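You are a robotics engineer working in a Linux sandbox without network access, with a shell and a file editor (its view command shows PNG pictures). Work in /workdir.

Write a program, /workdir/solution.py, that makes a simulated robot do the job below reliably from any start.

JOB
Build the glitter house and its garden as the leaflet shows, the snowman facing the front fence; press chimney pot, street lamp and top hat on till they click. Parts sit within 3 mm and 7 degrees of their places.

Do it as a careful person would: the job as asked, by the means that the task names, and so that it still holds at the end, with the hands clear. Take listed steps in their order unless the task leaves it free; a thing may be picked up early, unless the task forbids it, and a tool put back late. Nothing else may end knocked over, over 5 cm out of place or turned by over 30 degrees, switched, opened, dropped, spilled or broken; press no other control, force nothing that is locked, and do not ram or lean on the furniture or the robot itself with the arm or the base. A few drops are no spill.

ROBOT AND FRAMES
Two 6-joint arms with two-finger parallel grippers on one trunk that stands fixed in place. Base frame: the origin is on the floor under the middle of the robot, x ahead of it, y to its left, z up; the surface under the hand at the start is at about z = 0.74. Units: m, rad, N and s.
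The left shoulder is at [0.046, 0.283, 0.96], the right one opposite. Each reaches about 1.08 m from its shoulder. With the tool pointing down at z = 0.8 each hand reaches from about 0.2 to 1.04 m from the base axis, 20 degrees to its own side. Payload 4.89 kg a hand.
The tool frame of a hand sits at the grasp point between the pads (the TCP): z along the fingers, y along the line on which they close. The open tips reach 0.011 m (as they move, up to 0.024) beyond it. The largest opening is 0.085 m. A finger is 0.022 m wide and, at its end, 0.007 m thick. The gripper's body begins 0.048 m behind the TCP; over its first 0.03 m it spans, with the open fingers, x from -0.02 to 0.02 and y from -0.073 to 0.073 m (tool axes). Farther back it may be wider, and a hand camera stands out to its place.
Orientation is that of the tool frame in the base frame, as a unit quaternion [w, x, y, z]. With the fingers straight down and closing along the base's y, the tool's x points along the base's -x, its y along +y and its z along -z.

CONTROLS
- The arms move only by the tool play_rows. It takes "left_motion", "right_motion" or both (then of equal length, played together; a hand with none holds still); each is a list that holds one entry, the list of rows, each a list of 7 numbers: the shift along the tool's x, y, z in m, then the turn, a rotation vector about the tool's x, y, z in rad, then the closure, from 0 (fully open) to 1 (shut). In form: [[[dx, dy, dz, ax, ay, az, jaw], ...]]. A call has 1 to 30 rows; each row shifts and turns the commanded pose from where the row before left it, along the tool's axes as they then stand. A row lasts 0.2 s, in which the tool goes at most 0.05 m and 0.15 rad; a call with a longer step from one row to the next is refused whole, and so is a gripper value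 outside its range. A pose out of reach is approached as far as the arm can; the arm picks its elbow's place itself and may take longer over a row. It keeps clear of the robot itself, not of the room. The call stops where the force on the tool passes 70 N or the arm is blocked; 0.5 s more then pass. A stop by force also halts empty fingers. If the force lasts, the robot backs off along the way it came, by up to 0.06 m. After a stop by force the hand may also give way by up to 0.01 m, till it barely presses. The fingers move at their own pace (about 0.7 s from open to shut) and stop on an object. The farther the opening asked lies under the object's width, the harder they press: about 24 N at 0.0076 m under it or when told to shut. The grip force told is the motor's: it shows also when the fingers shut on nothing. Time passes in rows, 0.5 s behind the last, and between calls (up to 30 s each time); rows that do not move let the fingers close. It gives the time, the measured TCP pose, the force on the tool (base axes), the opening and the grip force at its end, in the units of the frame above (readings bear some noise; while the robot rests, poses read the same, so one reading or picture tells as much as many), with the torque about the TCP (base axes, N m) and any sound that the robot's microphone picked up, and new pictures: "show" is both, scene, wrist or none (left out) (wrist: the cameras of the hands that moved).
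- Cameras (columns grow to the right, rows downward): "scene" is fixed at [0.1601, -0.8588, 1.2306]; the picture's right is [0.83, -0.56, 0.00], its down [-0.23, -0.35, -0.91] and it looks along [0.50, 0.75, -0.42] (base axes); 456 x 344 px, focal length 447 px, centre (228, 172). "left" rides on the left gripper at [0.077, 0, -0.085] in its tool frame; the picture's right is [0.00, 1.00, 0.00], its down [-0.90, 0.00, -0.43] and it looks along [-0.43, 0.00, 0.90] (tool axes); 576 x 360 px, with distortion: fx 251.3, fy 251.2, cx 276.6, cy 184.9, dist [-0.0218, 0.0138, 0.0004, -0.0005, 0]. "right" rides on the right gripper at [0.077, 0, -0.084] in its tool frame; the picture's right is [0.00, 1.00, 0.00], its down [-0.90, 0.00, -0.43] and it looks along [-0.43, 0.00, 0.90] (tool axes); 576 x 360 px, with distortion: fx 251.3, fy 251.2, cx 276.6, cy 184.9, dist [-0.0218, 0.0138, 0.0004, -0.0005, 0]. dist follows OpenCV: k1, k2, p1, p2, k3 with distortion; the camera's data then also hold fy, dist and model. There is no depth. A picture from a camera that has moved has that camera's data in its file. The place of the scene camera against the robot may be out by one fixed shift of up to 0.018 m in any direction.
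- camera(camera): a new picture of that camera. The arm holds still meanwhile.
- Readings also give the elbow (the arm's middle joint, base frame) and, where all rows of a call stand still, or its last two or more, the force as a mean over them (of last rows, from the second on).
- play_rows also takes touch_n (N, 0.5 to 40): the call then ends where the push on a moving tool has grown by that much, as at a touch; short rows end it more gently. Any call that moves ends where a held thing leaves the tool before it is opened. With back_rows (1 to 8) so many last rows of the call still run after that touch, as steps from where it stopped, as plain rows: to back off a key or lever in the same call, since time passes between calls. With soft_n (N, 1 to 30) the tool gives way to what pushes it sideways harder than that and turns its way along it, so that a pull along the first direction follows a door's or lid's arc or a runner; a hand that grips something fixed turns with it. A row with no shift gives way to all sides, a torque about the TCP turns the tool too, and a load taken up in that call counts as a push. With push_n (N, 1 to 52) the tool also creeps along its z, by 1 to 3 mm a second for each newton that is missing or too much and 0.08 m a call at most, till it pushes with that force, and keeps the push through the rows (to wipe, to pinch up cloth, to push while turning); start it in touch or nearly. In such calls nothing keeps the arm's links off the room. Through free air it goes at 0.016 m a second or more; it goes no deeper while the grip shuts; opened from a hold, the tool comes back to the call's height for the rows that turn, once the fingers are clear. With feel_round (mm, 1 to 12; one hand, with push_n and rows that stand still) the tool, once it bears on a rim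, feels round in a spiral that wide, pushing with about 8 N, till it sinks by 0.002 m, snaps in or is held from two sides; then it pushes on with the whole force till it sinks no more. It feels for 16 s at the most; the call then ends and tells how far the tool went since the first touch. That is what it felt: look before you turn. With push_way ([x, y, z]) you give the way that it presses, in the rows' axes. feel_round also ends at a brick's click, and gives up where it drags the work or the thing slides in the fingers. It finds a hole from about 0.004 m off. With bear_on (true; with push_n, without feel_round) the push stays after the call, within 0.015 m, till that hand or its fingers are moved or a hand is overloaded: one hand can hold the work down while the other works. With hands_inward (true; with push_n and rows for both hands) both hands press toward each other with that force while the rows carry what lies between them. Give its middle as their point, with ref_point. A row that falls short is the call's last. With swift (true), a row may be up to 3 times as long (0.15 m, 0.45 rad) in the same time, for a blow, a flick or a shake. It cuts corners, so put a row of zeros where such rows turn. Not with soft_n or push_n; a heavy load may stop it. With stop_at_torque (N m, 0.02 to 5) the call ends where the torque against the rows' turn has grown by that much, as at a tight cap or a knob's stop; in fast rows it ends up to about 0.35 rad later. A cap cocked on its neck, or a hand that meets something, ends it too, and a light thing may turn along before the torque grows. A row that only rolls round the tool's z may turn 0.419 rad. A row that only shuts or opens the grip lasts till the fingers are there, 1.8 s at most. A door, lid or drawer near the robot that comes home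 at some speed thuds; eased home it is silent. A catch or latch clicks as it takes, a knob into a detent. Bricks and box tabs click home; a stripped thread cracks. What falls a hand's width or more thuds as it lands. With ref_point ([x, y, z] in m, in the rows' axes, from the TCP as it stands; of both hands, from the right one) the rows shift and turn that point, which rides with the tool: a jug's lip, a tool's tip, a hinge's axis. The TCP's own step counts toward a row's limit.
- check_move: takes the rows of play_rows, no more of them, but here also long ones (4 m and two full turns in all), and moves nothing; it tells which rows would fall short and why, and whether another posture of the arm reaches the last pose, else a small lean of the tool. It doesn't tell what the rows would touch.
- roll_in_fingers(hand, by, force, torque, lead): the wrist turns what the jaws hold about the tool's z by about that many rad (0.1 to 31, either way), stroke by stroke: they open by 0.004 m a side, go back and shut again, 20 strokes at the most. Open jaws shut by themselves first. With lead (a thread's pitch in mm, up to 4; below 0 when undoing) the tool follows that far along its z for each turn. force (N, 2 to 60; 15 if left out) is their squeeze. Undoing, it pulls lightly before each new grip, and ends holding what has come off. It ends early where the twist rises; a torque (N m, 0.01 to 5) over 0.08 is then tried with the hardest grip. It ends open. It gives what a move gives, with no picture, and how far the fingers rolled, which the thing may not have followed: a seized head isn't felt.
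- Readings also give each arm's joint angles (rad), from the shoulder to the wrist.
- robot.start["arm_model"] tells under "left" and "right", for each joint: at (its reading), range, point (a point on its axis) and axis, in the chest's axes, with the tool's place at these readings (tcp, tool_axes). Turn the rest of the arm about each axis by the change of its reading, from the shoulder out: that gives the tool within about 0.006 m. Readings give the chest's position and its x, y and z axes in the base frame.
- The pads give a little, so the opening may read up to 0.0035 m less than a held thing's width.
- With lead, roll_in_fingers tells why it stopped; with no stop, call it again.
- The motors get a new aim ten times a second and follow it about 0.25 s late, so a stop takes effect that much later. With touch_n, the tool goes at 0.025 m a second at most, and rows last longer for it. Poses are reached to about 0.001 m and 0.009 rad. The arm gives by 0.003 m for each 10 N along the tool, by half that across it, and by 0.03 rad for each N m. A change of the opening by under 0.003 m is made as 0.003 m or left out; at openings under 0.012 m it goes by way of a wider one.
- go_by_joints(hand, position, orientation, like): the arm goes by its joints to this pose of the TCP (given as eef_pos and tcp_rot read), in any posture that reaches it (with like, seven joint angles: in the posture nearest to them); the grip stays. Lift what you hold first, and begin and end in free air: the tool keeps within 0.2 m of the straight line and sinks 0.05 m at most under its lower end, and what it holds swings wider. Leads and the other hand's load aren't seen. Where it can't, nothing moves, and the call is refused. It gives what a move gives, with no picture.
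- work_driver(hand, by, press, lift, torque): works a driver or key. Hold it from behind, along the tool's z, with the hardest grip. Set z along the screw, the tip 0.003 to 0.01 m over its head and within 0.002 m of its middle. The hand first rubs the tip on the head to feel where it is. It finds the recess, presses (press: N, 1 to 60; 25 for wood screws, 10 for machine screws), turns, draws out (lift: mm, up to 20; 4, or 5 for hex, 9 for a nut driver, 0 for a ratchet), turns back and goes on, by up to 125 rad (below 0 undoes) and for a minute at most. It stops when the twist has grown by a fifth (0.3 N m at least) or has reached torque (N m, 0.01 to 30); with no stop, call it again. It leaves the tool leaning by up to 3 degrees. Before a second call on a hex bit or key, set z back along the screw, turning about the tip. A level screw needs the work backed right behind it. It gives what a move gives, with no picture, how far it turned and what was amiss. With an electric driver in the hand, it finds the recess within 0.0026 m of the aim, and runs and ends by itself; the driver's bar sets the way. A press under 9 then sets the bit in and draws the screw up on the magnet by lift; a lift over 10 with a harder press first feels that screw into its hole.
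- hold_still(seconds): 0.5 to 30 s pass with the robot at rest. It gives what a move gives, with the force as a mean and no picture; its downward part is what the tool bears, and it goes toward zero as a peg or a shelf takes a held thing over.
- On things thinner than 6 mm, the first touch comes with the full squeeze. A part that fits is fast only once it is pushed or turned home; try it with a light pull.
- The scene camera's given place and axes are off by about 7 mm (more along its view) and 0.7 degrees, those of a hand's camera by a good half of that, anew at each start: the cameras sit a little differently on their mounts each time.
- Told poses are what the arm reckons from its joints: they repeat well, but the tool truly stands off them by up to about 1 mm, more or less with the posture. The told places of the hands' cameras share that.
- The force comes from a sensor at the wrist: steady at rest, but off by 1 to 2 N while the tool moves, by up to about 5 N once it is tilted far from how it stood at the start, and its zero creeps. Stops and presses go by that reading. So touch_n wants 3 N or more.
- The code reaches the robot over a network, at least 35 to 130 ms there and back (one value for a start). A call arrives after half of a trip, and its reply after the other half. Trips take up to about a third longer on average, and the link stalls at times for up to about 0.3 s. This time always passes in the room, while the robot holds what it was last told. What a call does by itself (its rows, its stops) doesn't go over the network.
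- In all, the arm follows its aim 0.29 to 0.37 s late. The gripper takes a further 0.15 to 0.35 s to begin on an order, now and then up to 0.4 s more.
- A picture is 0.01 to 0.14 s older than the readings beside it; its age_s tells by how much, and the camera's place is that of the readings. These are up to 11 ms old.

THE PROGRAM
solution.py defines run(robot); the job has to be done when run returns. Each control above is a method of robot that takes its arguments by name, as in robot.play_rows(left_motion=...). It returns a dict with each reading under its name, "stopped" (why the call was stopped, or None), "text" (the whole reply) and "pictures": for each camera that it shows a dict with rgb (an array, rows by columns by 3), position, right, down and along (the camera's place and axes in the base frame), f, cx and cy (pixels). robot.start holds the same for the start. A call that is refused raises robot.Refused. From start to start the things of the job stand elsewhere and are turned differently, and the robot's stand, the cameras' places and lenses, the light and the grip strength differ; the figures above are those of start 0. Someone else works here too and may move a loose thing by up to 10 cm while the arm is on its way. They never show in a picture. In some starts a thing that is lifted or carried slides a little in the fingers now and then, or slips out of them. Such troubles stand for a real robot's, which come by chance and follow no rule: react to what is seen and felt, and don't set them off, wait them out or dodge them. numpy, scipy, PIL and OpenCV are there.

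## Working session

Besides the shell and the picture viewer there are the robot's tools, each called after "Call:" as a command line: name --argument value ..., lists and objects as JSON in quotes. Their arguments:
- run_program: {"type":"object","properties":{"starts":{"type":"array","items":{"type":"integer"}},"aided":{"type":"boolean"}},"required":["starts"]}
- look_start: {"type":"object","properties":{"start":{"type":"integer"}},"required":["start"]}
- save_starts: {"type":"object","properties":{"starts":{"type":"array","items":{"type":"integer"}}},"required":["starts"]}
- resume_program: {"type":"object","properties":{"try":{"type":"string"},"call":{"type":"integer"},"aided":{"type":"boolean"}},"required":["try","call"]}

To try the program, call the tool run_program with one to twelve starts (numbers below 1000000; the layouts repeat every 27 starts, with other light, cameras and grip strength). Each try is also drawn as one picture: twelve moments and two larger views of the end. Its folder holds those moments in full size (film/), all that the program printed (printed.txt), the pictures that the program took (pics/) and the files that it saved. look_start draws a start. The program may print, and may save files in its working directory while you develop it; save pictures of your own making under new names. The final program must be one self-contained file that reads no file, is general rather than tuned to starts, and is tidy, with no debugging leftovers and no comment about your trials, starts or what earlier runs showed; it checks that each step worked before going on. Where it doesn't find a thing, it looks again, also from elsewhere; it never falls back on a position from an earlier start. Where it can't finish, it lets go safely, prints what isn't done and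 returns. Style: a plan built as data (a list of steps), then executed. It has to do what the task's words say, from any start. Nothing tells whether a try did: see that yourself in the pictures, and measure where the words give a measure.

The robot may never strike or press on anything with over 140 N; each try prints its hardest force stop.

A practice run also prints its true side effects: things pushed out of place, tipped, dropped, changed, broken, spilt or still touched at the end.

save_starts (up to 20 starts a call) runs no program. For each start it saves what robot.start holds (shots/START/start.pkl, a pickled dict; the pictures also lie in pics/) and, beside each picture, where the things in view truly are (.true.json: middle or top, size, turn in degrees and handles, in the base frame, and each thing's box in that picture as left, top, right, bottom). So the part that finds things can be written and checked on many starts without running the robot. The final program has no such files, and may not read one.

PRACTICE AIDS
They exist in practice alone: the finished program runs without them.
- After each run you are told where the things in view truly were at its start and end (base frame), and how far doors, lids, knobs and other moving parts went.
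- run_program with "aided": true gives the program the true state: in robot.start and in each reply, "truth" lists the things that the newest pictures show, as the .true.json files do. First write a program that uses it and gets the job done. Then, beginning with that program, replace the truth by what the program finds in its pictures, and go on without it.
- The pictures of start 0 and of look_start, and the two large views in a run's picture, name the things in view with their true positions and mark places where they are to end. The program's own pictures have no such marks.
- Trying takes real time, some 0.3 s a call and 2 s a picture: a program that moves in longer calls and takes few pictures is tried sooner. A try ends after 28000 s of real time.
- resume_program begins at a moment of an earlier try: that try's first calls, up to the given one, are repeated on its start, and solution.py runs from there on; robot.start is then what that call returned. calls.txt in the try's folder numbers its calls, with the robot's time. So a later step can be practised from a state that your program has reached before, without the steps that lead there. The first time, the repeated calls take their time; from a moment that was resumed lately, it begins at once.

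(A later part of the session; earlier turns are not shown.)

```bash
cd /workdir && wc -l src/*.py && ls dev
```

```text
   112 src/00_head.py
    86 src/05_solid.py
   222 src/10_kit.py
    48 src/15_gripper.py
    77 src/20_view.py
   127 src/30_plate.py
   281 src/35_parts.py
   176 src/38_find.py
    85 src/40_relief.py
   244 src/50_hand.py
   200 src/60_plan.py
    41 src/65_steps.py
   504 src/70_build.py
  2203 total
base.py
bench.py
build.sh
c1.py
corr0R.npy
drops.py
e1.py
e2.py
ed.py
f1.py
f2.py
g1.py
g10.py
g11.py
g2.py
g3.py
g4.py
g5.py
g6.py
g7.py
g8.py
g9.py
h1.py
h10.py
h11.py
h12.py
h2.py
h3.py
h4.py
h5.py
h6.py
h7.py
h8.py
h9.py
k1.py
k2.py
k3.py
lib.py
logtail.py
m1.py
m2.py
m3.py
m4.py
m5.py
m6.py
m7.py
m8.py
mont.py
p1.py
p2.py
plate0.py
plate1.py
py
q1.py
q10.py
q11.py
q12.py
q13.py
q14.py
q15.py
q16.py
q17.py
q18.py
q19.py
q2.py
q20.py
q3.py
q4.py
q5.py
q6.py
q7.py
q8.py
q9.py
resume.py
s1.py
s2.py
show.py
slides.py
slip.py
smoke.py
steps.py
sum.py
t2.py
t3.py
t_plate.py
trace.py
vc.py
vis.py
x1.py
x2.py
x3.py
x4.py
x5.py
x6.py
```

```bash
cd /workdir && cat src/00_head.py src/05_solid.py src/10_kit.py src/15_gripper.py
```

```text
"""Builds the glitter house and its garden, step by step as the leaflet shows.

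Lengths are in metres, apart from the tables that describe the kit and the hand, which are in
millimetres. A pose is a 4 x 4 matrix. The kit frame lies in the middle of the base plate's top,
with x toward the back of the garden and z up. Once a hand has seen the plate, it works in that frame.
"""
import contextlib
import functools
import itertools
import math
from collections import namedtuple

import cv2
import numpy as np
from scipy.ndimage import map_coordinates
from scipy.optimize import least_squares
from scipy.spatial import ConvexHull
from scipy.spatial.transform import Rotation

MM = 0.001
DEG = math.pi / 180
UP = np.array([0.0, 0.0, 1.0])
DOWN = np.diag([-1.0, 1.0, -1.0])


class Trouble(Exception):
    """Something did not work as planned; the step may be tried again."""


# ---------------------------------------------------------------------------- geometry

def unit(v):
    v = np.asarray(v, float)
    return v / np.maximum(np.linalg.norm(v, axis=-1, keepdims=True), 1e-12)


def turn(vector):
    return cv2.Rodrigues(np.asarray(vector, float))[0]


def turn_vector(matrix):
    return Rotation.from_matrix(matrix).as_rotvec()


def yawed(angle):
    return turn([0, 0, angle])


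def pitched(angle):
    return turn([0, angle, 0])


def pose(place=(0, 0, 0), axes=np.eye(3)):
    result = np.eye(4)
    result[:3, :3], result[:3, 3] = axes, place
    return result


def inverse(p):
    return pose(-p[:3, :3].T @ p[:3, 3], p[:3, :3].T)


def carry(p, points):
    return np.asarray(points, float) @ p[:3, :3].T + p[:3, 3]


def carry_all(poses, points):
    poses = np.asarray(poses)
    return points @ poses[:, :3, :3].transpose(0, 2, 1) + poses[:, None, :3, 3]


def shifted(p, by):
    return pose(p[:3, 3] + by, p[:3, :3])


def raised(p, by):
    return shifted(p, UP * by)


def nudged(p, change):
    """The pose shifted and turned by six numbers in its own axes."""
    return p @ pose(change[:3], turn(change[3:6]))


def spun_about(p, point, vector):
    """The pose turned about a point by a rotation vector."""
    spin = turn(vector)
    return pose(point - spin @ point, spin) @ p


def heading(p):
    return math.atan2(p[1, 0], p[0, 0])


def wrapped(angle):
    return (angle + math.pi) % (2 * math.pi) - math.pi


def angle_between(a, b):
    return math.acos(np.clip(unit(a) @ unit(b), -1, 1))


def apart(a, b):
    """The distance and the angle between two poses."""
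    change = inverse(a) @ b
    return np.linalg.norm(change[:3, 3]), math.acos(np.clip((np.trace(change) - 2) / 2, -1, 1))


def swing(a, b):
    """The rotation vector of the shortest turn that brings direction a to b."""
    return unit(np.cross(a, b)) * angle_between(a, b)


# ---------------------------------------------------------------------------- solids

class Piece:
    """A convex solid of one colour, made from corners given in millimetres."""

    def __init__(self, corners, colour=None):
        corners = np.asarray(corners, float) * MM
        hull = ConvexHull(corners)
        self.corners, self.colour = corners[hull.vertices], colour
        self.planes = hull.equations[np.unique(hull.equations.round(6), axis=0, return_index=True)[1]]
        self.faces = corners[hull.simplices]

    def distance(self, points):
        """About how far the points lie outside; negative inside."""
        return (points @ self.planes[:, :3].T + self.planes[:, 3]).max(1)

    def hit(self, origin, rays):
        """How many ray lengths away each ray enters the piece; infinite for a miss."""
        height = self.planes[:, :3] @ origin + self.planes[:, 3]
        slope = rays @ self.planes[:, :3].T
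        slope[slope == 0] = 1e-12
        at = -height / slope
        enter = np.where(slope < 0, at, 0).max(1)
        leave = np.where(slope > 0, at, np.inf).min(1)
        return np.where(enter < leave, enter, np.inf)

    def skin(self, spacing):
        """Points all over the surface."""
        points = [self.corners]
        for a, b, c in self.faces:
            count = math.ceil(2 * max(map(np.linalg.norm, (b - a, c - a, c - b))) / spacing)
            i, j = np.triu_indices(count + 1)
            points.append(a + np.outer(i / count, b - a) + np.outer(1 - j / count, c - a))
        points = np.vstack(points[1:])
        thinned = np.unique(np.round(points / spacing), axis=0, return_index=True)[1]
        return np.vstack([self.corners, points[thinned]])


def box(xs, ys, zs, colour=None):
    return Piece([(x, y, z) for x in xs for y in ys for z in zs], colour)


def slab(xs, outline, colour=None):
    """An outline in y and z, drawn out along x."""
    return Piece([(x, y, z) for x in xs for y, z in outline], colour)


def lathed(colour, *profile, at=(0, 0), sides=20):
    """A round piece from its (radius, height) pairs."""
    angles = np.linspace(0, 2 * math.pi, sides, endpoint=False)
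    return Piece([(at[0] + r * math.cos(a), at[1] + r * math.sin(a), z)
                  for r, z in profile for a in angles], colour)


def first_hits(pieces, frame, origin, rays):
    """For each ray the index of the piece that it meets first (or -1), and how far away."""
    local = inverse(frame)
    origin, rays = carry(local, origin), rays @ local[:3, :3].T
    depths = np.array([piece.hit(origin, rays) for piece in pieces])
    nearest = depths.min(0)
    return np.where(np.isfinite(nearest), depths.argmin(0), -1), nearest


class Body:
    """Pieces at a pose."""

    def __init__(self, pieces, frame):
        self.pieces, self.frame = pieces, frame
        corners = carry(frame, np.vstack([piece.corners for piece in pieces]))
        self.low, self.high = corners.min(0), corners.max(0)


def clearance(points, bodies, limit):
    """The least distance from the points to any of the bodies, up to a limit."""
    least, low, high = limit, points.min(0), points.max(0)
    for body in bodies:
        if np.all(low < body.high + least) and np.all(high > body.low - least):
            near = points[points[:, 2] < body.high[2] + least]
            near = near[np.all((near > body.low - least) & (near < body.high + least), 1)]
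            if len(near):
                local = carry(inverse(body.frame), near)
                least = min(least, *(piece.distance(local).min() for piece in body.pieces))
        if least <= 0:
            break
    return least

# ---------------------------------------------------------------------------- the kit (mm)

TABLE_HEIGHT = 0.74
PLATE_HALF = (85, 130)
TABLE, BOARD, RACK = -22, -13, -4

# The plate's slots (x, y, length along x, length along y) and holes (x, y, diameter).
OPENINGS = (
    (-28, -127, 36.5, 5.5), (-64, -83, 5.5, 36.5), (-64, -24, 5.5, 36.5), (-64, 30, 5.5, 26.5),
    (-64, 84, 5.5, 36.5), (40, -4.5, 30.5, 5.5), (40, 64.5, 30.5, 5.5), (10, 30, 5.5, 44.5),
    (70, 30, 5.5, 44.5), (64, -110, 10.5), (64, -50, 10.5), (-4, 96, 10.5), (-4, -76, 26.9),
    (40, 30, 38.8))
LAMP_PEG = (-28, -14)

# The slots of the rack beside the plate, in which the flat parts come: x, y and length along y.
RACK_OPENINGS = ((-65, 202, 26.5), (5, 202, 44.5), (75, 202, 44.5), (-65, 295, 36.5), (5, 295, 30.5),
                 (75, 295, 30.5), (-65, 380, 36.5), (5, 380, 36.5), (75, 380, 36.5))

# Places along the racks' edges, and the way (degrees) that points outward there.
LEDGES = ((-30, 420, 90), (40, 420, 90), (-85, 250, 180), (-85, 338, 180), (-85, 202, 180),
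          (-30, 160, -90), (40, 160, -90), (-30, -318, 90), (40, -318, 90), (-30, -362, -90))


def fixed(*pieces):
    return [Body([piece], pose()) for piece in pieces]


# What things can rest on: table, board, the two racks and the plate.
FLOORS = fixed(
    box((-146, 500), (-1100, 700), (TABLE - 30, TABLE)),
    box((-132, 101), (-438, 428), (TABLE, BOARD)),
    box((-85, 95), (-362, -318), (BOARD, RACK)),
    box((-85, 95), (160, 420), (BOARD, RACK)),
    box((-80, 90), (-140, 130), (BOARD, 0)))
WOOD, PLATE = FLOORS[1], FLOORS[-1]

# What stands round the work: leaflet, ink pad, pegs, the plate's brackets, stamps and paper racks.
FURNITURE = fixed(
    Piece([(x, y, z) for y in (-162, 262) for x, z in ((110, TABLE), (285, 240), (300, TABLE))]),
    box((138, 285), (355, 465), (TABLE, -8)),
    lathed(None, (3, 0), (3, 8), at=LAMP_PEG, sides=8),
    lathed(None, (3, BOARD), (3, BOARD + 8), at=(75, -405), sides=8),
    *(box(xs, ys, (BOARD, RACK)) for xs in ((-87, -60), (75, 98))
      for ys in ((-148, -120), (105, 133))),
    *(piece for y in (-240, -340) for piece in (
        box((138, 180), (y - 35, y + 35), (TABLE, 2)),
        lathed(None, (9, 0), (18, 45), (10, 62), at=(159, y), sides=8))),
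    Piece([(x, y, z) for x, y in ((127, -442), (123, -517), (238, -524), (242, -448))
           for z in (TABLE, 17)]),
    box((126, 240), (-508, -455), (17, 96)),
    box((128, 250), (-900, -565), (TABLE, 105)))
LEAFLET, INK_PAD = FURNITURE[:2]
FIXTURES = FLOORS + FURNITURE

MOUTHS = fixed(
    *(box((x - 3.5, x + 3.5), (y - 23, y + 23), (RACK - 1, RACK)) for x, y, _ in RACK_OPENINGS),
    *(box((x - size[0] / 2, x + size[0] / 2), (y - size[-1] / 2, y + size[-1] / 2), (-1, 0))
      for x, y, *size in OPENINGS))


def tree(colour, radii):
    """Tiers of 12 mm on a trunk, under a tip of snow."""
    tiers = [lathed(colour, (r - 0.4, z), (r - 0.4, z + 9.5), (upper, z + 12))
             for z, r, upper in zip(itertools.count(8.8, 12), radii, radii[1:] + (6.5,))]
    top = 8.8 + 12 * len(radii)
    return [lathed("wood", (4, 0), (5, 1), (5, 8.8)), *tiers,
            lathed("white", (6.5, top), (0.5, top + 11))]


def panel(colour, tab, *outlines):
    """Flat pieces, 5 mm thick, over a tab."""
    tab_outline = [(y * s, z) for s in (-1, 1) for y, z in
                   ((tab / 2 - 1.5, 0), (tab / 2, 1.5), (tab / 2, 9))]
    return [slab((-2.5, 2.5), outline, colour) for outline in (tab_outline, *outlines)]


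def pointed(y, half, bottom, shoulder, top):
    return [(y - half, bottom), (y + half, bottom), (y - half, shoulder), (y + half, shoulder),
            (y, top)]


def rail(half, bottom, top):
    return [(y, z) for y in (-half, half) for z in (bottom, top)]


def roof_side(side):
    return [slab((-43, 43), [(side * y, z) for y, z in outline], colour) for colour, outline in (
        ("red", ((47.5, 0), (50, 2.2), (13.5, 38), (11.3, 35.8))),
        ("white", ((13.5, 38), (11.3, 35.8), (0, 47), (0, 51.3))))]


SHAPES = {
    "tea light": [lathed("cream", (17.5, 0), (19, 1.5), (19, 21.7)),
                  lathed("ivory", (19, 21.7), (19, 22)), lathed("ivory", (17.5, -0.1), (17.5, 1)),
                  lathed("amber", (2, 22), (3.7, 26.5), (3, 32), (0.4, 39), sides=10)],
    "side wall": panel("mint", 30, rail(27, 9, 58)),
    "door gable": [*panel("pink", 44, pointed(0, 37, 9, 60, 97)),
                   slab((-2.6, 2.6), rail(10, 9, 35) + rail(7.5, 39, 40) + rail(3, 42, 43), "crimson")],
    "back gable": panel("pink", 44, pointed(0, 37, 9, 60, 97)),
    "roof": [*roof_side(-1), *roof_side(1), box((-11, 11), (-11, 11), (42, 70.5), "white"),
             lathed("wood", (3, 70), (3, 76.5), (1.8, 78), sides=10)],
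    "chimney pot": [lathed("clay", (7.5, 0), (7.5, 13.5)), lathed("clay", (8.3, 13.5), (8.3, 16)),
                    lathed("black", (4.7, 15), (4.7, 16.1)), lathed("umber", (3.6, -0.1), (3.6, 1))],
    "tall tree": tree("purple", (18.5, 15.5, 12, 9)),
    "small tree": tree("green", (16.5, 13, 9)),
    "snowman": [lathed("white", (12, 0), (13, 1), (13, 29), (11, 32)),
                lathed("blue", (11.8, 32), (11.8, 36)),
                lathed("white", (10.7, 36), (10.7, 48), (7.5, 51)),
                lathed("wood", (3, 51), (3, 57.5), (1.8, 59), sides=10),
                Piece([(-19, 0, 42), (-9, -2, 42), (-9, 2, 42), (-9, 0, 40), (-9, 0, 44)], "clay")],
    "street lamp": [lathed("black", (8, 0), (8, 12)), lathed("black", (6, 12), (6, 47)),
                    lathed("yellow", (6, 47), (8.5, 50), (8.5, 64)),
                    lathed("black", (9.5, 64), (9.5, 65), (2, 70)),
                    lathed("black", (1.8, 70), (1.8, 74), sides=8)],
    "top hat": [lathed("black", (12, 0), (12, 1.5)), lathed("red", (8.3, 1.5), (8.3, 5.3)),
                lathed("black", (8, 5.3), (8, 16))],
    "gate": panel("red", 26, rail(23, 9, 13), rail(23, 24, 28),
                  *(pointed(y, 4, 9, top - 4, top)
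                    for y, top in ((-19, 41), (-6.3, 46), (6.3, 46), (19, 41)))),
    "fence": panel("pale", 36, rail(28, 9, 13), rail(28, 24, 28),
                   *(pointed(y, 4, 9, 34.3, 38.5) for y in (-24, -12, 0, 12, 24))),
}

# The snowman's buttons and eyes.
COALS = np.array([(-13.1, 0, 14), (-13.1, 0, 19), (-13.1, 0, 24),
                  (-9.9, -4.4, 45.3), (-9.9, 4.4, 45.3)]) * MM

# key, radius: the colour that gives a part away, and the size of that patch; tilts: how the part
# rests on a level top (upright, lying, upside down); turns: how many ways round it looks and fits
# the same (0 for a round part); squeeze: how far under its width the jaws are told to close.
Kind = namedtuple("Kind", "key radius tilts turns squeeze")
KINDS = {
    "roof": Kind("red", 35, (0, 90), 2, 10),
    "tall tree": Kind("purple", 16, (0, 106), 0, 7),
    "small tree": Kind("green", 14, (0, 108), 0, 7),
    "snowman": Kind("blue", 10, (0, 90), 1, 7),
    "street lamp": Kind("yellow", 8, (0, 89), 0, 12),
    "tea light": Kind("ivory", 18, (0, 90, 139), 0, 3.6),
    "chimney pot": Kind("clay", 8, (0, 90, 180), 0, 11),
    "top hat": Kind("black", 9, (0, 105, 180), 0, 11),
    "door gable": Kind("pink", 30, (0, 90), 2, 7),
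    "back gable": Kind("pink", 30, (0, 90), 2, 7),
    "side wall": Kind("mint", 24, (0, 90), 2, 7),
    "gate": Kind("red", 18, (0, 90), 2, 7),
    "fence": Kind("pale", 18, (0, 90), 2, 7),
}

# Where the pads may grip, best first: the width there, the ways (degrees) in which the jaws may
# stand, and the half breadth, bottom and top of the patch that they touch. By its ends, a round
# part is gripped along its axis.
FACES, EDGES, ENDS = (90, 270), (0, 180), (90, -90)
HOLDS = {
    "roof": [(22, (90,), 10, 53, 70), (22, (0,), 10, 53, 70)],
    "tall tree": [(37, (0,), 0, 10, 20)],
    "small tree": [(33, (0,), 0, 10, 20)],
    "snowman": [(26, range(0, 360, 20), 0, 2, 29)],
    "street lamp": [(12, (0,), 0, 13, 46), (16, (0,), 0, 0, 12), (74, ENDS, 2, -2, 2)],
    "tea light": [(38, (0,), 0, 2, 21)],
    "chimney pot": [(15, (0,), 0, 0, 16), (16, ENDS, 4, -4, 4)],
    "top hat": [(16, (0,), 0, 2, 16), (16, ENDS, 4, -4, 4)],
    "door gable": [(5, FACES, 18, 40, 78), (74, EDGES, 2, 12, 58)],
    "back gable": [(5, FACES, 18, 40, 78), (74, EDGES, 2, 12, 58)],
    "side wall": [(5, FACES, 26, 25, 58), (54, EDGES, 2, 12, 58)],
    "gate": [(5, FACES, 22, 12, 38), (46, EDGES, 2, 10, 36)],
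    "fence": [(5, FACES, 27, 12, 35), (56, EDGES, 2, 10, 35)],
}

PANELS = [kind for kind, holds in HOLDS.items() if holds[0][1] is FACES]
CORNERS = {kind: np.vstack([piece.corners for piece in pieces]) for kind, pieces in SHAPES.items()}
MIDDLES = {kind: UP * corners[:, 2].max() / 2 for kind, corners in CORNERS.items()}


@functools.lru_cache(None)
def part_skin(kind):
    return np.vstack([piece.skin(5 * MM) for piece in SHAPES[kind]])


def middle_of(kind, frame):
    return carry(frame, MIDDLES[kind])


def displacement(kind, a, b):
    """How far apart the part's middle lies in two poses."""
    return np.linalg.norm(middle_of(kind, a) - middle_of(kind, b))


def tilt_of(frame):
    return angle_between(frame[:3, 2], UP)


def lowest(kind, frame):
    return carry(frame, CORNERS[kind])[:, 2].min()


def laid(kind, spot, axes):
    """The pose in which the part rests on a spot with these axes."""
    frame = pose(spot - axes @ MIDDLES[kind], axes)
    return raised(frame, spot[2] - lowest(kind, frame))


def rack_slots(kind):
    """The poses in which a flat part can stand in the rack; none for other parts."""
    tab = np.ptp(SHAPES[kind][0].corners[:, 1])
    return [pose(np.array([x, y, BOARD]) * MM) for x, y, length in RACK_OPENINGS
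            if kind in PANELS and length * MM > tab]


def ledge_poses(kind):
    """A flat part lying on a rack with its top end over the edge, where fingers get a deep hold."""
    borne = min(1.2 * MIDDLES[kind][2], 46 * MM)
    return [pose(np.array([x, y, RACK + 2.5]) * MM, yawed(way * DEG) @ pitched(90 * DEG))
            @ pose(-UP * borne) for x, y, way in LEDGES]


def equivalents(kind, frame):
    """The poses in which the part looks and fits the same as in this one."""
    count = 1 if "gable" in kind and tilt_of(frame) < 20 * DEG else KINDS[kind].turns or 24
    if not KINDS[kind].turns and 20 * DEG < tilt_of(frame) < 160 * DEG:
        frame = frame @ pose(axes=yawed(math.atan2(frame[2, 1], frame[2, 0])))
    return np.array([frame @ pose(axes=yawed(2 * math.pi * i / count)) for i in range(count)])



# ---------------------------------------------------------------------------- the gripper (mm)

FULL_GAP = 85.3 * MM
PAD_HALF = 11 * MM

# Palm, camera, the box opposite it, body and wrist, each with the spacing of its test points.
HOUSING = (
    (box((-20, 20), (-30, 30), (-96, -48)), 8),
    (Piece([(x, y, z) for y in (-17, 17)
            for x, z in ((91, -79), (102, -100), (75, -114), (36, -128), (36, -114), (64, -91))]), 6),
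    (box((-57, -30), (-20, 20), (-122, -79)), 6),
    (lathed(None, (34, -88), (43, -98), (43, -160), sides=12), 10),
    (lathed(None, (55, -160), (65, -300), sides=10), 18))


def tip_reach(gap):
    """How far the fingertips stand beyond the tool's origin at this opening."""
    lean = math.asin(gap / MM / 114.3 - 0.103)
    return (57.15 * math.cos(lean) - 32.8) * MM


@functools.lru_cache(None)
def fingers(opening):
    """Pads, their backs and the links in the tool frame, for an opening in whole millimetres."""
    half, tip = opening / 2, tip_reach(opening * MM) / MM
    pad, elbow = (half, half + 7), (10, 64 + 0.17 * opening)
    layers = (
        ((9, pad, tip), (11, pad, tip - 2), (11, pad, tip - 38)),
        ((8, (half + 7, half + 11), tip - 6), (8, (half + 7, half + 14), tip - 12),
         (8, (half + 7, half + 16), tip - 38)),
        ((14, (half + 2, half + 16), tip - 37), (20, (half + 2, half + 27), tip - 45),
         (20, elbow, -66), (20, elbow, -100)))
    return [Piece([(s * x, side * y, z) for x, ys, z in part for y in ys for s in (-1, 1)])
            for part in layers for side in (-1, 1)]


@functools.lru_cache(None)
def hand_skin(opening):
    """Test points all over the hand and wrist, in the tool frame."""
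    spaced = [*zip(fingers(opening), (4, 4, 4, 4, 7, 7)), *HOUSING]
    points = np.vstack([piece.skin(spacing * MM) for piece, spacing in spaced])
    return points[np.all([piece.distance(points) > -MM for piece, _ in spaced], 0)]


def whole_mm(length):
    return round(length / MM)
```

```bash
cd /workdir && cat src/20_view.py src/30_plate.py src/35_parts.py
```

```text
# ---------------------------------------------------------------------------- pictures

class Camera:
    """What has been learnt about one camera: its mounting error and its colour cast."""

    def __init__(self):
        self.error = np.zeros(6)
        self.white = None


class View:
    """One picture with its geometry, and the pose and opening of the hand that took it."""

    def __init__(self, picture, camera, base, tool, gap):
        self.camera, self.tool, self.gap = camera, tool, gap
        self.rgb = np.asarray(picture["rgb"], np.float32) / 255
        self.soft = cv2.GaussianBlur(self.rgb, (0, 0), 0.7)
        u, _, vt = np.linalg.svd(np.array([picture[k] for k in ("right", "down", "along")]).T)
        self.told = base @ pose(picture["position"], u @ vt)
        self.focal = np.array([picture["f"], picture.get("fy", picture["f"])])
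        self.centre = np.array([picture["cx"], picture["cy"]])
        self.dist = np.array(picture.get("dist", [0] * 5), float)
        self.size = np.array(self.rgb.shape[1::-1])
        self.cache = {}

    @property
    def eye(self):
        return nudged(self.told, self.camera.error)

    def project(self, points, eye=None):
        local = carry(inverse(self.eye if eye is None else eye), points)
        depth = np.maximum(local[..., 2], 1e-3)
        x, y = np.clip(local[..., 0] / depth, -3, 3), np.clip(local[..., 1] / depth, -3, 3)
        k1, k2, p1, p2, k3 = self.dist
        r = x * x + y * y
        gain = 1 + r * (k1 + r * (k2 + r * k3))
        bent = np.stack([x * gain + 2 * p1 * x * y + p2 * (r + 2 * x * x),
                         y * gain + 2 * p2 * x * y + p1 * (r + 2 * y * y)], -1)
        return bent * self.focal + self.centre

    def rays(self, pixels):
        flat = ((np.asarray(pixels, float) - self.centre) / self.focal).reshape(-1, 1, 2)
        flat = cv2.undistortPoints(flat, np.eye(3), self.dist).reshape(-1, 2)
        return np.c_[flat, np.ones(len(flat))] @ self.eye[:3, :3].T

    def shows(self, pixels, margin=2):
        return np.all((pixels > margin) & (pixels < self.size - 1 - margin), -1)

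    def sample(self, image, pixels, smooth=False):
        """The image's values at an array of pixels, given as rows by columns by 2."""
        return cv2.remap(image, np.asarray(pixels, np.float32), None,
                         cv2.INTER_CUBIC if smooth else cv2.INTER_LINEAR,
                         borderMode=cv2.BORDER_REPLICATE)


def flat_grid(frame, xs, ys, z=0.0):
    x, y = np.meshgrid(xs, ys, indexing="ij")
    return carry(frame, np.stack([x, y, np.full_like(x, z)], -1))


def peak_offsets(response, steps, best):
    """Where along the steps each row's best peak lies, how high it is, and whether it is inside."""
    inner = np.clip(best, 1, len(steps) - 2)
    a, b, c = (response[np.arange(len(best)), inner + k] for k in (-1, 0, 1))
    fine = np.clip(0.5 * (a - c) / np.minimum(a - 2 * b + c, -1e-9), -1, 1)
    return steps[inner] + fine * (steps[1] - steps[0]), b, best == inner


def image_normals(view, points, tangents, outward):
    """Pixels of points on an outline, and the outline's outward normals in the picture."""
    pixels = view.project(points)
    along = unit(view.project(points + tangents * 1e-4) - pixels)
    normals = np.c_[along[:, 1], -along[:, 0]]
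    side = np.sum((view.project(points + outward * 1e-4) - pixels) * normals, 1)
    return pixels, normals * np.sign(side)[:, None]


# ---------------------------------------------------------------------------- the base plate

def opening_outlines():
    """Points along the rims of the plate's slots and holes, with their outward normals."""
    points, normals = [], []
    for x, y, *size in OPENINGS:
        if len(size) == 1:
            angles = np.linspace(0, 2 * math.pi, 12 + int(size[0] / 2), endpoint=False)
            ways = np.c_[np.cos(angles), np.sin(angles)]
            points += list([x, y] + ways * size[0] / 2)
            normals += list(ways)
            continue
        for axis in (0, 1):
            way, across = np.eye(2)[axis], np.eye(2)[1 - axis]
            spots = np.linspace(-0.42, 0.42, 8) if size[1 - axis] > 10 else (-0.1, 0.1)
            for sign in (-1, 1):
                points += [[x, y] + way * sign * size[axis] / 2 + across * t * size[1 - axis]
                           for t in spots]
                normals += [way * sign] * len(spots)
    pad = np.zeros((len(points), 1))
    return np.hstack([points, pad]) * MM, np.hstack([normals, pad])


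RIM_POINTS, RIM_NORMALS = opening_outlines()


def plate_pattern(cell):
    """The plate as seen from above: 1 for its top, 0 for its openings."""
    x, y = np.meshgrid(*(np.arange(-half + 6, half - 5, cell / MM) for half in PLATE_HALF),
                       indexing="ij")
    pattern = np.ones(x.shape, np.float32)
    for cx, cy, *size in OPENINGS:
        if len(size) == 1:
            pattern[np.hypot(x - cx, y - cy) < size[0] / 2] = 0
        else:
            pattern[(abs(x - cx) < size[0] / 2) & (abs(y - cy) < size[1] / 2)] = 0
    return cv2.GaussianBlur(pattern, (0, 0), 3 * MM / cell)


def match_plate(view, around, reach, yaws):
    """The best match of the plate's pattern near a pose: its score and the kit frame."""
    cell = 2 * MM
    pattern = plate_pattern(cell)
    steps = np.arange(-reach, reach, cell)
    best = (-1.0, around)
    for yaw in yaws:
        frame = around @ pose(axes=yawed(yaw))
        pixels = view.project(flat_grid(frame, steps, steps))
        flat = view.sample(view.rgb.min(2), pixels) * view.shows(pixels)
        flat = cv2.GaussianBlur(flat, (0, 0), 2.5 * MM / cell)
        flat[::2, ::2] += 0.03  # keeps blank areas from matching
        score = cv2.matchTemplate(flat, pattern, cv2.TM_CCOEFF_NORMED)
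        spot = np.unravel_index(score.argmax(), score.shape)
        middle = steps[0] + (np.array(spot) + (np.array(pattern.shape) - 1) / 2) * cell
        if score[spot] > best[0]:
            best = (float(score[spot]), frame @ pose([*middle, 0]))
    return best


def rim_edges(view, kit, reach):
    """Finds the rims in a picture: their kit points, their pixels and the normals there."""
    axes = kit[:3, :3].T
    points = carry(kit, RIM_POINTS)
    pixels, normals = image_normals(view, points, np.cross(UP, RIM_NORMALS) @ axes,
                                    RIM_NORMALS @ axes)
    steps = np.arange(-reach, reach + 0.01, 0.25)
    light = cv2.GaussianBlur(view.rgb.min(2) ** 2.2, (0, 0), 0.6)
    lines = pixels[:, None] + normals[:, None] * steps[:, None]
    values = map_coordinates(light, [lines[..., 1], lines[..., 0]], order=3, mode="nearest")
    slope = np.gradient(values, axis=1)
    offset, strength, inner = peak_offsets(slope, steps, slope.argmax(1))
    good = inner & (strength > 0.03 * values.max(1)) & (strength > 0.004) & view.shows(pixels, 6)
    return RIM_POINTS[good], (pixels + normals * offset[:, None])[good], normals[good]


def rim_misses(view, kit, edges, eye):
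    points, pixels, normals = edges
    return np.sum((view.project(carry(kit, points), eye) - pixels) * normals, 1)


def level_nudged(kit, change):
    return nudged(kit, [change[0], change[1], change[2], 0, 0, change[3]])


def calibrate(views, kit):
    """Solves for the kit frame and the mounting error of the camera that took the views.

    Returns the kit frame and the share of the rims that the solution explains.
    """
    camera = views[0].camera
    spread = np.r_[np.array([4, 4, 12]) * MM, np.full(3, 0.8 * DEG), np.full(3, 50 * MM), 0.3,
                   np.full(3 * len(views), 0.3 * MM)]
    state = np.r_[camera.error, np.zeros(len(spread) - 6)] / spread

    def misses(scaled, edges):
        x = scaled * spread
        found = [rim_misses(view, level_nudged(kit, x[6:10]), seen,
                            shifted(nudged(view.told, x[:6]), slack))
                 for view, seen, slack in zip(views, edges, x[10:].reshape(-1, 3))]
        return np.concatenate(found)

    for reach in (14, 12, 9, 6, 4, 2.5, 2):
        edges = [rim_edges(view, level_nudged(kit, (state * spread)[6:10]), reach)
                 for view in views]
        loose = np.r_[np.ones(10), np.full(len(state) - 10, 1 if reach < 5 else 5)]
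        state = least_squares(
            lambda s: np.r_[softened(misses(s, edges), reach / 6), s * loose * reach / 6],
            state, max_nfev=12).x
        camera.error = (state * spread)[:6]
    solved = level_nudged(kit, (state * spread)[6:10])
    seen = sum(view.shows(view.project(carry(solved, RIM_POINTS)), 6).sum() for view in views)
    return solved, np.sum(abs(misses(state, edges)) < 0.6) / max(seen, 1)


def softened(misses, scale):
    """Residuals whose squares grow only slowly beyond the scale."""
    return np.sign(misses) * scale * np.sqrt(np.log1p((misses / scale) ** 2))



def plate_white(views, kit):
    """The colour in which the camera shows the white plate."""
    spots = flat_grid(kit, np.linspace(-0.07, 0.07, 20), np.linspace(-0.11, 0.11, 30))
    seen = [view.sample(view.rgb, pixels)[view.shows(pixels) & (pixels[..., 1] < view.centre[1])]
            for view in views for pixels in [view.project(spots)]]
    return np.median(np.vstack(seen), 0)


# ---------------------------------------------------------------------------- seeing the parts

# Ranges of hue (degrees), saturation and brightness (1 is the plate's), and how telling each is.
COLOURS = {
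    "green": ((70, 140), (0.3, 1), (0.08, 0.7), 1),
    "purple": ((250, 335), (0.22, 1), (0.08, 0.7), 1),
    "red": ((-14, 9), (0.33, 1), (0.2, 2), 1),
    "crimson": ((-14, 10), (0.72, 1), (0.15, 0.8), 1),
    "clay": ((12, 24), (0.6, 1), (0.22, 2), 1),
    "umber": ((-10, 11), (0.75, 1), (0, 0.4), 0.7),
    "blue": ((200, 265), (0.2, 1), (0.12, 0.8), 1.5),
    "yellow": ((40, 60), (0.62, 1), (0.45, 2), 1.5),
    "amber": ((33, 44), (0.64, 1), (0.5, 2), 2),
    "pink": ((-28, 4), (0.17, 0.58), (0.45, 2), 1),
    "mint": ((95, 175), (0.15, 0.6), (0.35, 2), 1),
    "black": ((0, 360), (0, 0.42), (0, 0.33), 1),
    "white": ((0, 360), (0, 0.2), (0.6, 2), 0.5),
    "pale": ((0, 360), (0, 0.24), (0.3, 2), 1),
    "ivory": ((28, 58), (0.055, 0.2), (0.6, 2), 0.7),
    "cream": ((25, 58), (0.055, 0.33), (0.45, 2), 0.15),
    "wood": ((26, 35), (0.42, 0.72), (0.35, 2), 0.2),
}


def ramp(value, low, high, soft):
    """1 from low to high, and falling to 0 outside: within soft, and well before the value does."""
    return np.clip(1 + np.minimum((value - low) / min(soft, low / 2 + 1e-6), (high - value) / soft), 0, 1)


def coloured(view, colour):
    """How much each pixel looks like the colour, from 0 to 1."""
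    if "hsv" not in view.cache:
        balanced = view.soft / view.camera.white.astype(np.float32)
        hue, saturation, value = cv2.split(cv2.cvtColor(balanced, cv2.COLOR_RGB2HSV))
        view.cache["hsv"] = hue, saturation * value / np.maximum(value, 0.18), value
    if colour not in view.cache:
        hue, saturation, value = view.cache["hsv"]
        (first, last), saturations, values, _ = COLOURS[colour]
        off = abs((hue - (first + last) / 2 + 180) % 360 - 180)
        view.cache[colour] = (ramp(off, 0, (last - first) / 2, 3 + (last - first) / 10)
                              * ramp(saturation, *saturations, 0.1) * ramp(value, *values, 0.1))
    return view.cache[colour]


def strokes(image, faint):
    """The edges in an image as two maps: the cosine and sine of their doubled directions.
    Edges much stronger than faint ones all count alike."""
    x, y = (np.atleast_3d(cv2.Scharr(image, -1, *way, scale=1 / 32)) for way in ((1, 0), (0, 1)))
    xx, yy, xy = (cv2.GaussianBlur(product.mean(2), (0, 0), 0.6) for product in (x * x, y * y, x * y))
    return np.array([xx - yy, 2 * xy]) / (xx + yy + faint ** 2)


def lattice(low, high, step):
    xs, ys = (np.arange(a, b + step, step) for a, b in zip(low, high))
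    return np.stack(np.meshgrid(xs, ys), -1)


class Sight:
    """A view together with how far one can see in it before a known body is in the way."""

    def __init__(self, view, bodies):
        self.view, self.eye, self.known = view, view.eye, {}
        pixels = lattice((0, 0), view.size - 2, 2)
        if "rays" not in view.cache:
            view.cache["rays"] = view.rays(pixels.reshape(-1, 2)).reshape(*pixels.shape[:2], 3)
        self.rays = view.cache["rays"]
        hand = Body([*fingers(whole_mm(view.gap)), HOUSING[0][0]], view.tool)
        depth = np.where(np.isfinite(self.depths([hand])), 0, np.minimum(self.depths(bodies), 9))
        self.depth = cv2.erode(depth.astype(np.float32), np.ones((3, 3), np.uint8))
        self.unclaimed = 1 - self.covered([body for body in bodies if body.pieces[0].colour])

    def covered(self, bodies):
        """1 where the picture shows any of the bodies."""
        return cv2.resize(np.float32(np.isfinite(self.depths(bodies))), tuple(self.view.size))

    def depths(self, bodies):
        nearest = np.full(self.rays.shape[:2], np.inf)
        for body in bodies:
            for piece in body.pieces:
                corners = carry(body.frame, piece.corners)
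                ahead = (corners - self.eye[:3, 3]) @ self.eye[:3, 2] > 0.01
                window = np.s_[:, :]
                if ahead.all():
                    pixels = self.view.project(corners) / 2
                    low, high = (np.maximum(edge, 0).astype(int)
                                 for edge in (pixels.min(0) - 3, pixels.max(0) + 4))
                    window = np.s_[low[1]:high[1], low[0]:high[0]]
                rays = self.rays[window]
                if ahead.any() and rays.size:
                    found = first_hits([piece], body.frame, self.eye[:3, 3], rays.reshape(-1, 3))[1]
                    nearest[window] = np.minimum(nearest[window], found.reshape(rays.shape[:2]))
        return nearest

    def slotless(self):
        """1 in the picture, apart from where it shows an empty slot."""
        dark = self.view.soft.max(2) < 0.35 * self.view.camera.white.max()
        return 1 - cv2.dilate(np.float32(dark & (self.covered(MOUTHS) > 0)), np.ones((7, 7), np.uint8))

    def coloured(self, colour):
        """How much each pixel tells of the colour, given what is known to lie behind: the ink pad
        is as red as any part, and before bare wood anything pale may be the tea light."""
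        if colour not in self.known:
            seen = coloured(self.view, colour)
            if colour == "red":
                seen = seen * (1 - cv2.dilate(self.covered([INK_PAD]), None, iterations=2))
            if colour in ("ivory", "cream"):
                wood = self.covered([WOOD]) * (1 - self.covered([PLATE])) * self.unclaimed
                seen = np.maximum(seen, coloured(self.view, "pale") * cv2.erode(wood, None, iterations=2))
            self.known[colour] = seen
        return self.known[colour]

    def telltale(self, colour):
        """What gives a part of this key colour away. A pale one shows only by its many edges."""
        seen = self.coloured(colour) * (1 - self.covered([LEAFLET]))
        if colour == "pale":
            seen = np.hypot(*strokes(self.view.rgb, 0.03)) * cv2.dilate(seen, None) * self.slotless
        if colour in ("pale", "ivory"):
            seen = seen * (self.covered(FURNITURE) == 0)
        return seen * cv2.erode(self.unclaimed, None)

    def distance(self, points):
        return (points - self.eye[:3, 3]) @ self.eye[:3, 2]

    def free(self, pixels, distance):
        """Whether something at this distance would show at these pixels."""
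        column, row = np.moveaxis(np.clip(np.round(pixels / 2), 0, np.array(self.depth.shape[::-1]) - 1), -1, 0)
        return self.view.shows(pixels) & (self.depth[row.astype(int), column.astype(int)] > distance - 4 * MM)

    def colours(self, kind, frame, pixels):
        """The part's colour at each pixel, or an empty string, and the part's distance there."""
        index, depth = first_hits(SHAPES[kind], frame, self.eye[:3, 3], self.view.rays(pixels.reshape(-1, 2)))
        names = np.array([piece.colour for piece in SHAPES[kind]] + [""])
        return names[index].reshape(pixels.shape[:-1]), depth.reshape(pixels.shape[:-1])


class Template:
    """A part as one picture would show it, to be compared with that picture at many shifts."""

    def __init__(self, sight, kind, frame, shifts):
        view, middle = sight.view, middle_of(kind, frame)
        corners, distance = view.project(carry(frame, CORNERS[kind])), sight.distance(middle)
        low, high, scale = corners.min(0), corners.max(0), view.focal[0] / distance
        step = math.sqrt(np.prod(high - low)) / (24 if len(shifts) > 1 else 48)
        step = max(1.0, 1.2 * MM * scale if kind == "fence" else step)
        moves = (view.project(middle + shifts) - view.project(middle)) / step
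        reach = math.ceil(abs(moves).max()) + 1
        self.sight, self.frame, self.cell, self.moves = sight, frame, step / scale, moves + reach
        self.pixels = lattice(low - (reach + 5) * step, high + (reach + 5) * step, step)
        self.inner = self.pixels[reach:-reach, reach:-reach]
        self.names, self.depth = sight.colours(kind, frame, self.inner)
        self.body = np.float32(self.names != "")
        distance -= 20 * MM
        if len(shifts) == 1:
            distance = np.pad(np.where(self.body, self.depth, distance), reach, "edge")
        self.free = np.float32(sight.free(self.pixels, distance))
        self.share = self.summed(self.free, self.body) / (self.body.sum() + 1e-6)

    def seen(self, image):
        return self.sight.view.sample(image, self.pixels)

    def summed(self, image, mask):
        """The sum of what shows of the image under the mask, for each shift."""
        sums = cv2.matchTemplate(image * self.free, mask, cv2.TM_CCORR)
        return self.sight.view.sample(sums, self.moves[None])[0]

    def colour_match(self, colour):
        """How well one of the part's colours matches, and how much that counts."""
        own, seen = np.float32(self.names == colour), self.seen(self.sight.coloured(colour))
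        around = np.maximum(cv2.dilate(own, None, iterations=5 if colour == "black" else 2), self.body) - own
        union = np.maximum(self.summed(self.free, own) + self.summed(seen, around), 0) + 0.01
        return self.summed(seen, own) / union, COLOURS[colour][3] * np.sqrt(union) * self.cell

    def edge_match(self):
        """How well the edges of a pale flat part match, and how much of its face shows."""
        sight, view = self.sight, self.sight.view
        rays = view.rays(self.inner.reshape(-1, 2)).reshape(*self.body.shape, 3)
        hits = sight.eye[:3, 3] + rays * np.minimum(self.depth, 9)[..., None]
        face = self.body * (abs(carry(inverse(self.frame), hits)[..., 0]) > 2.45 * MM)
        drawn = strokes(cv2.GaussianBlur(self.body + face, (0, 0), 0.6), 0.25)
        found = strokes(self.seen(view.soft), 0.015) * self.seen(sight.slotless)
        fit = sum(map(self.summed, found, drawn)) / (self.summed(self.free, np.hypot(*drawn)) + 1)
        area = np.maximum(self.summed(self.free, face), 0)
        paleness = self.summed(self.seen(coloured(view, "pale")), face) / (area + 1)
        return 2 * fit * np.minimum(1, 1.3 * paleness), area * self.cell ** 2


def likeness(sights, kind, frame, shifts=np.zeros((1, 3)), only=None):
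    """How well the pictures match the part, and what share of it shows, for each shift."""
    middle, nothing = middle_of(kind, frame), np.zeros(len(shifts))
    templates = [Template(sight, kind, frame, shifts) for sight in sights
                 if sight.distance(middle) > 0.06 and sight.view.shows(sight.view.project(middle), -20)]
    if kind == "fence" and not only:
        doubt, matches = (20 * MM) ** 2, [one.edge_match() for one in templates]
    else:
        colours = [only] if only else {piece.colour for piece in SHAPES[kind]}
        doubt, matches = 1e-9, [one.colour_match(colour) for one in templates for colour in colours]
    weight = sum((weight for _, weight in matches), nothing)
    score = sum((fit * weight for fit, weight in matches), nothing)
    share = np.mean([one.share for one in templates] or [nothing], 0)
    return score / (weight + doubt), share * weight / (weight + doubt)


def outline(sight, kind, frame):
    """Visible points where the part's colours end: in its own frame, with normals and colours."""
    view, found = sight.view, []
    for piece in SHAPES[kind]:
        corners = view.project(carry(frame, piece.corners))
        ring = cv2.convexHull(corners.astype(np.float32), returnPoints=False)[:, 0]
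        ring = np.r_[ring, ring[0]]
        sides = np.diff(corners[ring], axis=0)
        ends = np.r_[0, np.cumsum(np.linalg.norm(sides, axis=1))]
        at = np.linspace(0, ends[-1], int(np.clip(ends[-1] / 2.5, 8, 120)), endpoint=False) + 0.01
        points = np.stack([np.interp(at, ends, values) for values in piece.corners[ring].T], 1)
        along = unit(sides[np.minimum(np.searchsorted(ends, at), len(sides)) - 1])
        found.append((points, np.c_[along[:, 1], -along[:, 0]], np.full(len(at), piece.colour)))
    points, normals, names = map(np.concatenate, zip(*found))
    places = carry(frame, points)
    pixels = view.project(places)
    (inside, outside), (depth, _) = sight.colours(kind, frame, np.stack([pixels - 0.3 * normals, pixels + 1.2 * normals]))
    good = ((inside == names) & (outside != names) & sight.free(pixels, sight.distance(places))
            & (depth > sight.distance(places) - 8 * MM) & view.shows(pixels, 4))
    return points[good], normals[good], names[good]


def edges(sight, kind, frame, reach):
    """Looks for the part's outline: its points, their pixels, normals and weights."""
    view = sight.view
    points, normals, names = outline(sight, kind, frame)
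    pixels = view.project(carry(frame, points))
    if not len(points):
        return points, pixels, normals, np.zeros(0)
    steps = np.arange(-reach - 2, reach + 2.01, 0.5)
    lines = pixels[:, None] + normals[:, None] * steps[:, None]
    values = view.sample(view.soft, lines, smooth=True)
    slope = np.linalg.norm(values[:, 5:-3] - values[:, 3:-5], axis=2)
    own = np.zeros(lines.shape[:2])
    for colour in np.unique(names):
        own[names == colour] = view.sample(sight.coloured(colour), lines[names == colour])
    drop = (own[:, :-8] + own[:, 2:-6] - own[:, 6:-2] - own[:, 8:]) / 2
    peaks = slope >= cv2.dilate(slope, np.ones((1, 3), np.uint8))
    merit = peaks * np.minimum(slope, 0.15) * (0.2 + np.maximum(drop, -0.2)) / (1 + (steps[4:-4] / reach) ** 2)
    best = merit.argmax(1)
    offset, _, inner = peak_offsets(slope, steps[4:-4], best)
    weights = np.clip(merit[np.arange(len(best)), best] / 0.05 - 0.05, 0, 1) * inner
    return points, pixels + normals * offset[:, None], normals, weights


def refine(sights, kind, frame, spread, axes=np.eye(3), reaches=(6, 4, 3, 2, 2)):
    """Fits the part's outline to the pictures, starting from a pose that is trusted as far as
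    the spread says (three shifts and three turns, in the given axes).

    Returns the pose and the share of the outline that was found.
    """
    middle = carry(frame, MIDDLES[kind])

    def moved(state):
        change = state * spread
        return shifted(spun_about(frame, middle, axes @ change[3:]), axes @ change[:3])

    def misses(state):
        at = moved(state)
        return np.concatenate([np.sum((sight.view.project(carry(at, points), sight.eye) - pixels) * normals, 1)
                               for sight, (points, pixels, normals, _) in zip(sights, found)])

    state = np.zeros(6)
    for reach in reaches:
        found = [edges(sight, kind, moved(state), reach) for sight in sights]
        weights = np.concatenate([seen[3] for seen in found])
        if len(weights) < 8:
            return frame, 0.0
        miss = misses(state)
        rates = np.stack([misses(state + 0.01 * way) - miss for way in np.eye(6)], 1) / 0.01
        change = np.zeros(6)
        for scale in np.linspace(reach / 2, max(reach / 5, 0.5), 6):
            trust = weights / (1 + ((miss + rates @ change) / scale) ** 2) / (2 + scale) ** 2
            change = -np.linalg.solve(rates.T * trust @ rates + np.eye(6), rates.T * trust @ miss + state)
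        state += change
    return moved(state), float(np.mean((abs(misses(state)) < 1) * np.minimum(weights * 3, 1)))
```

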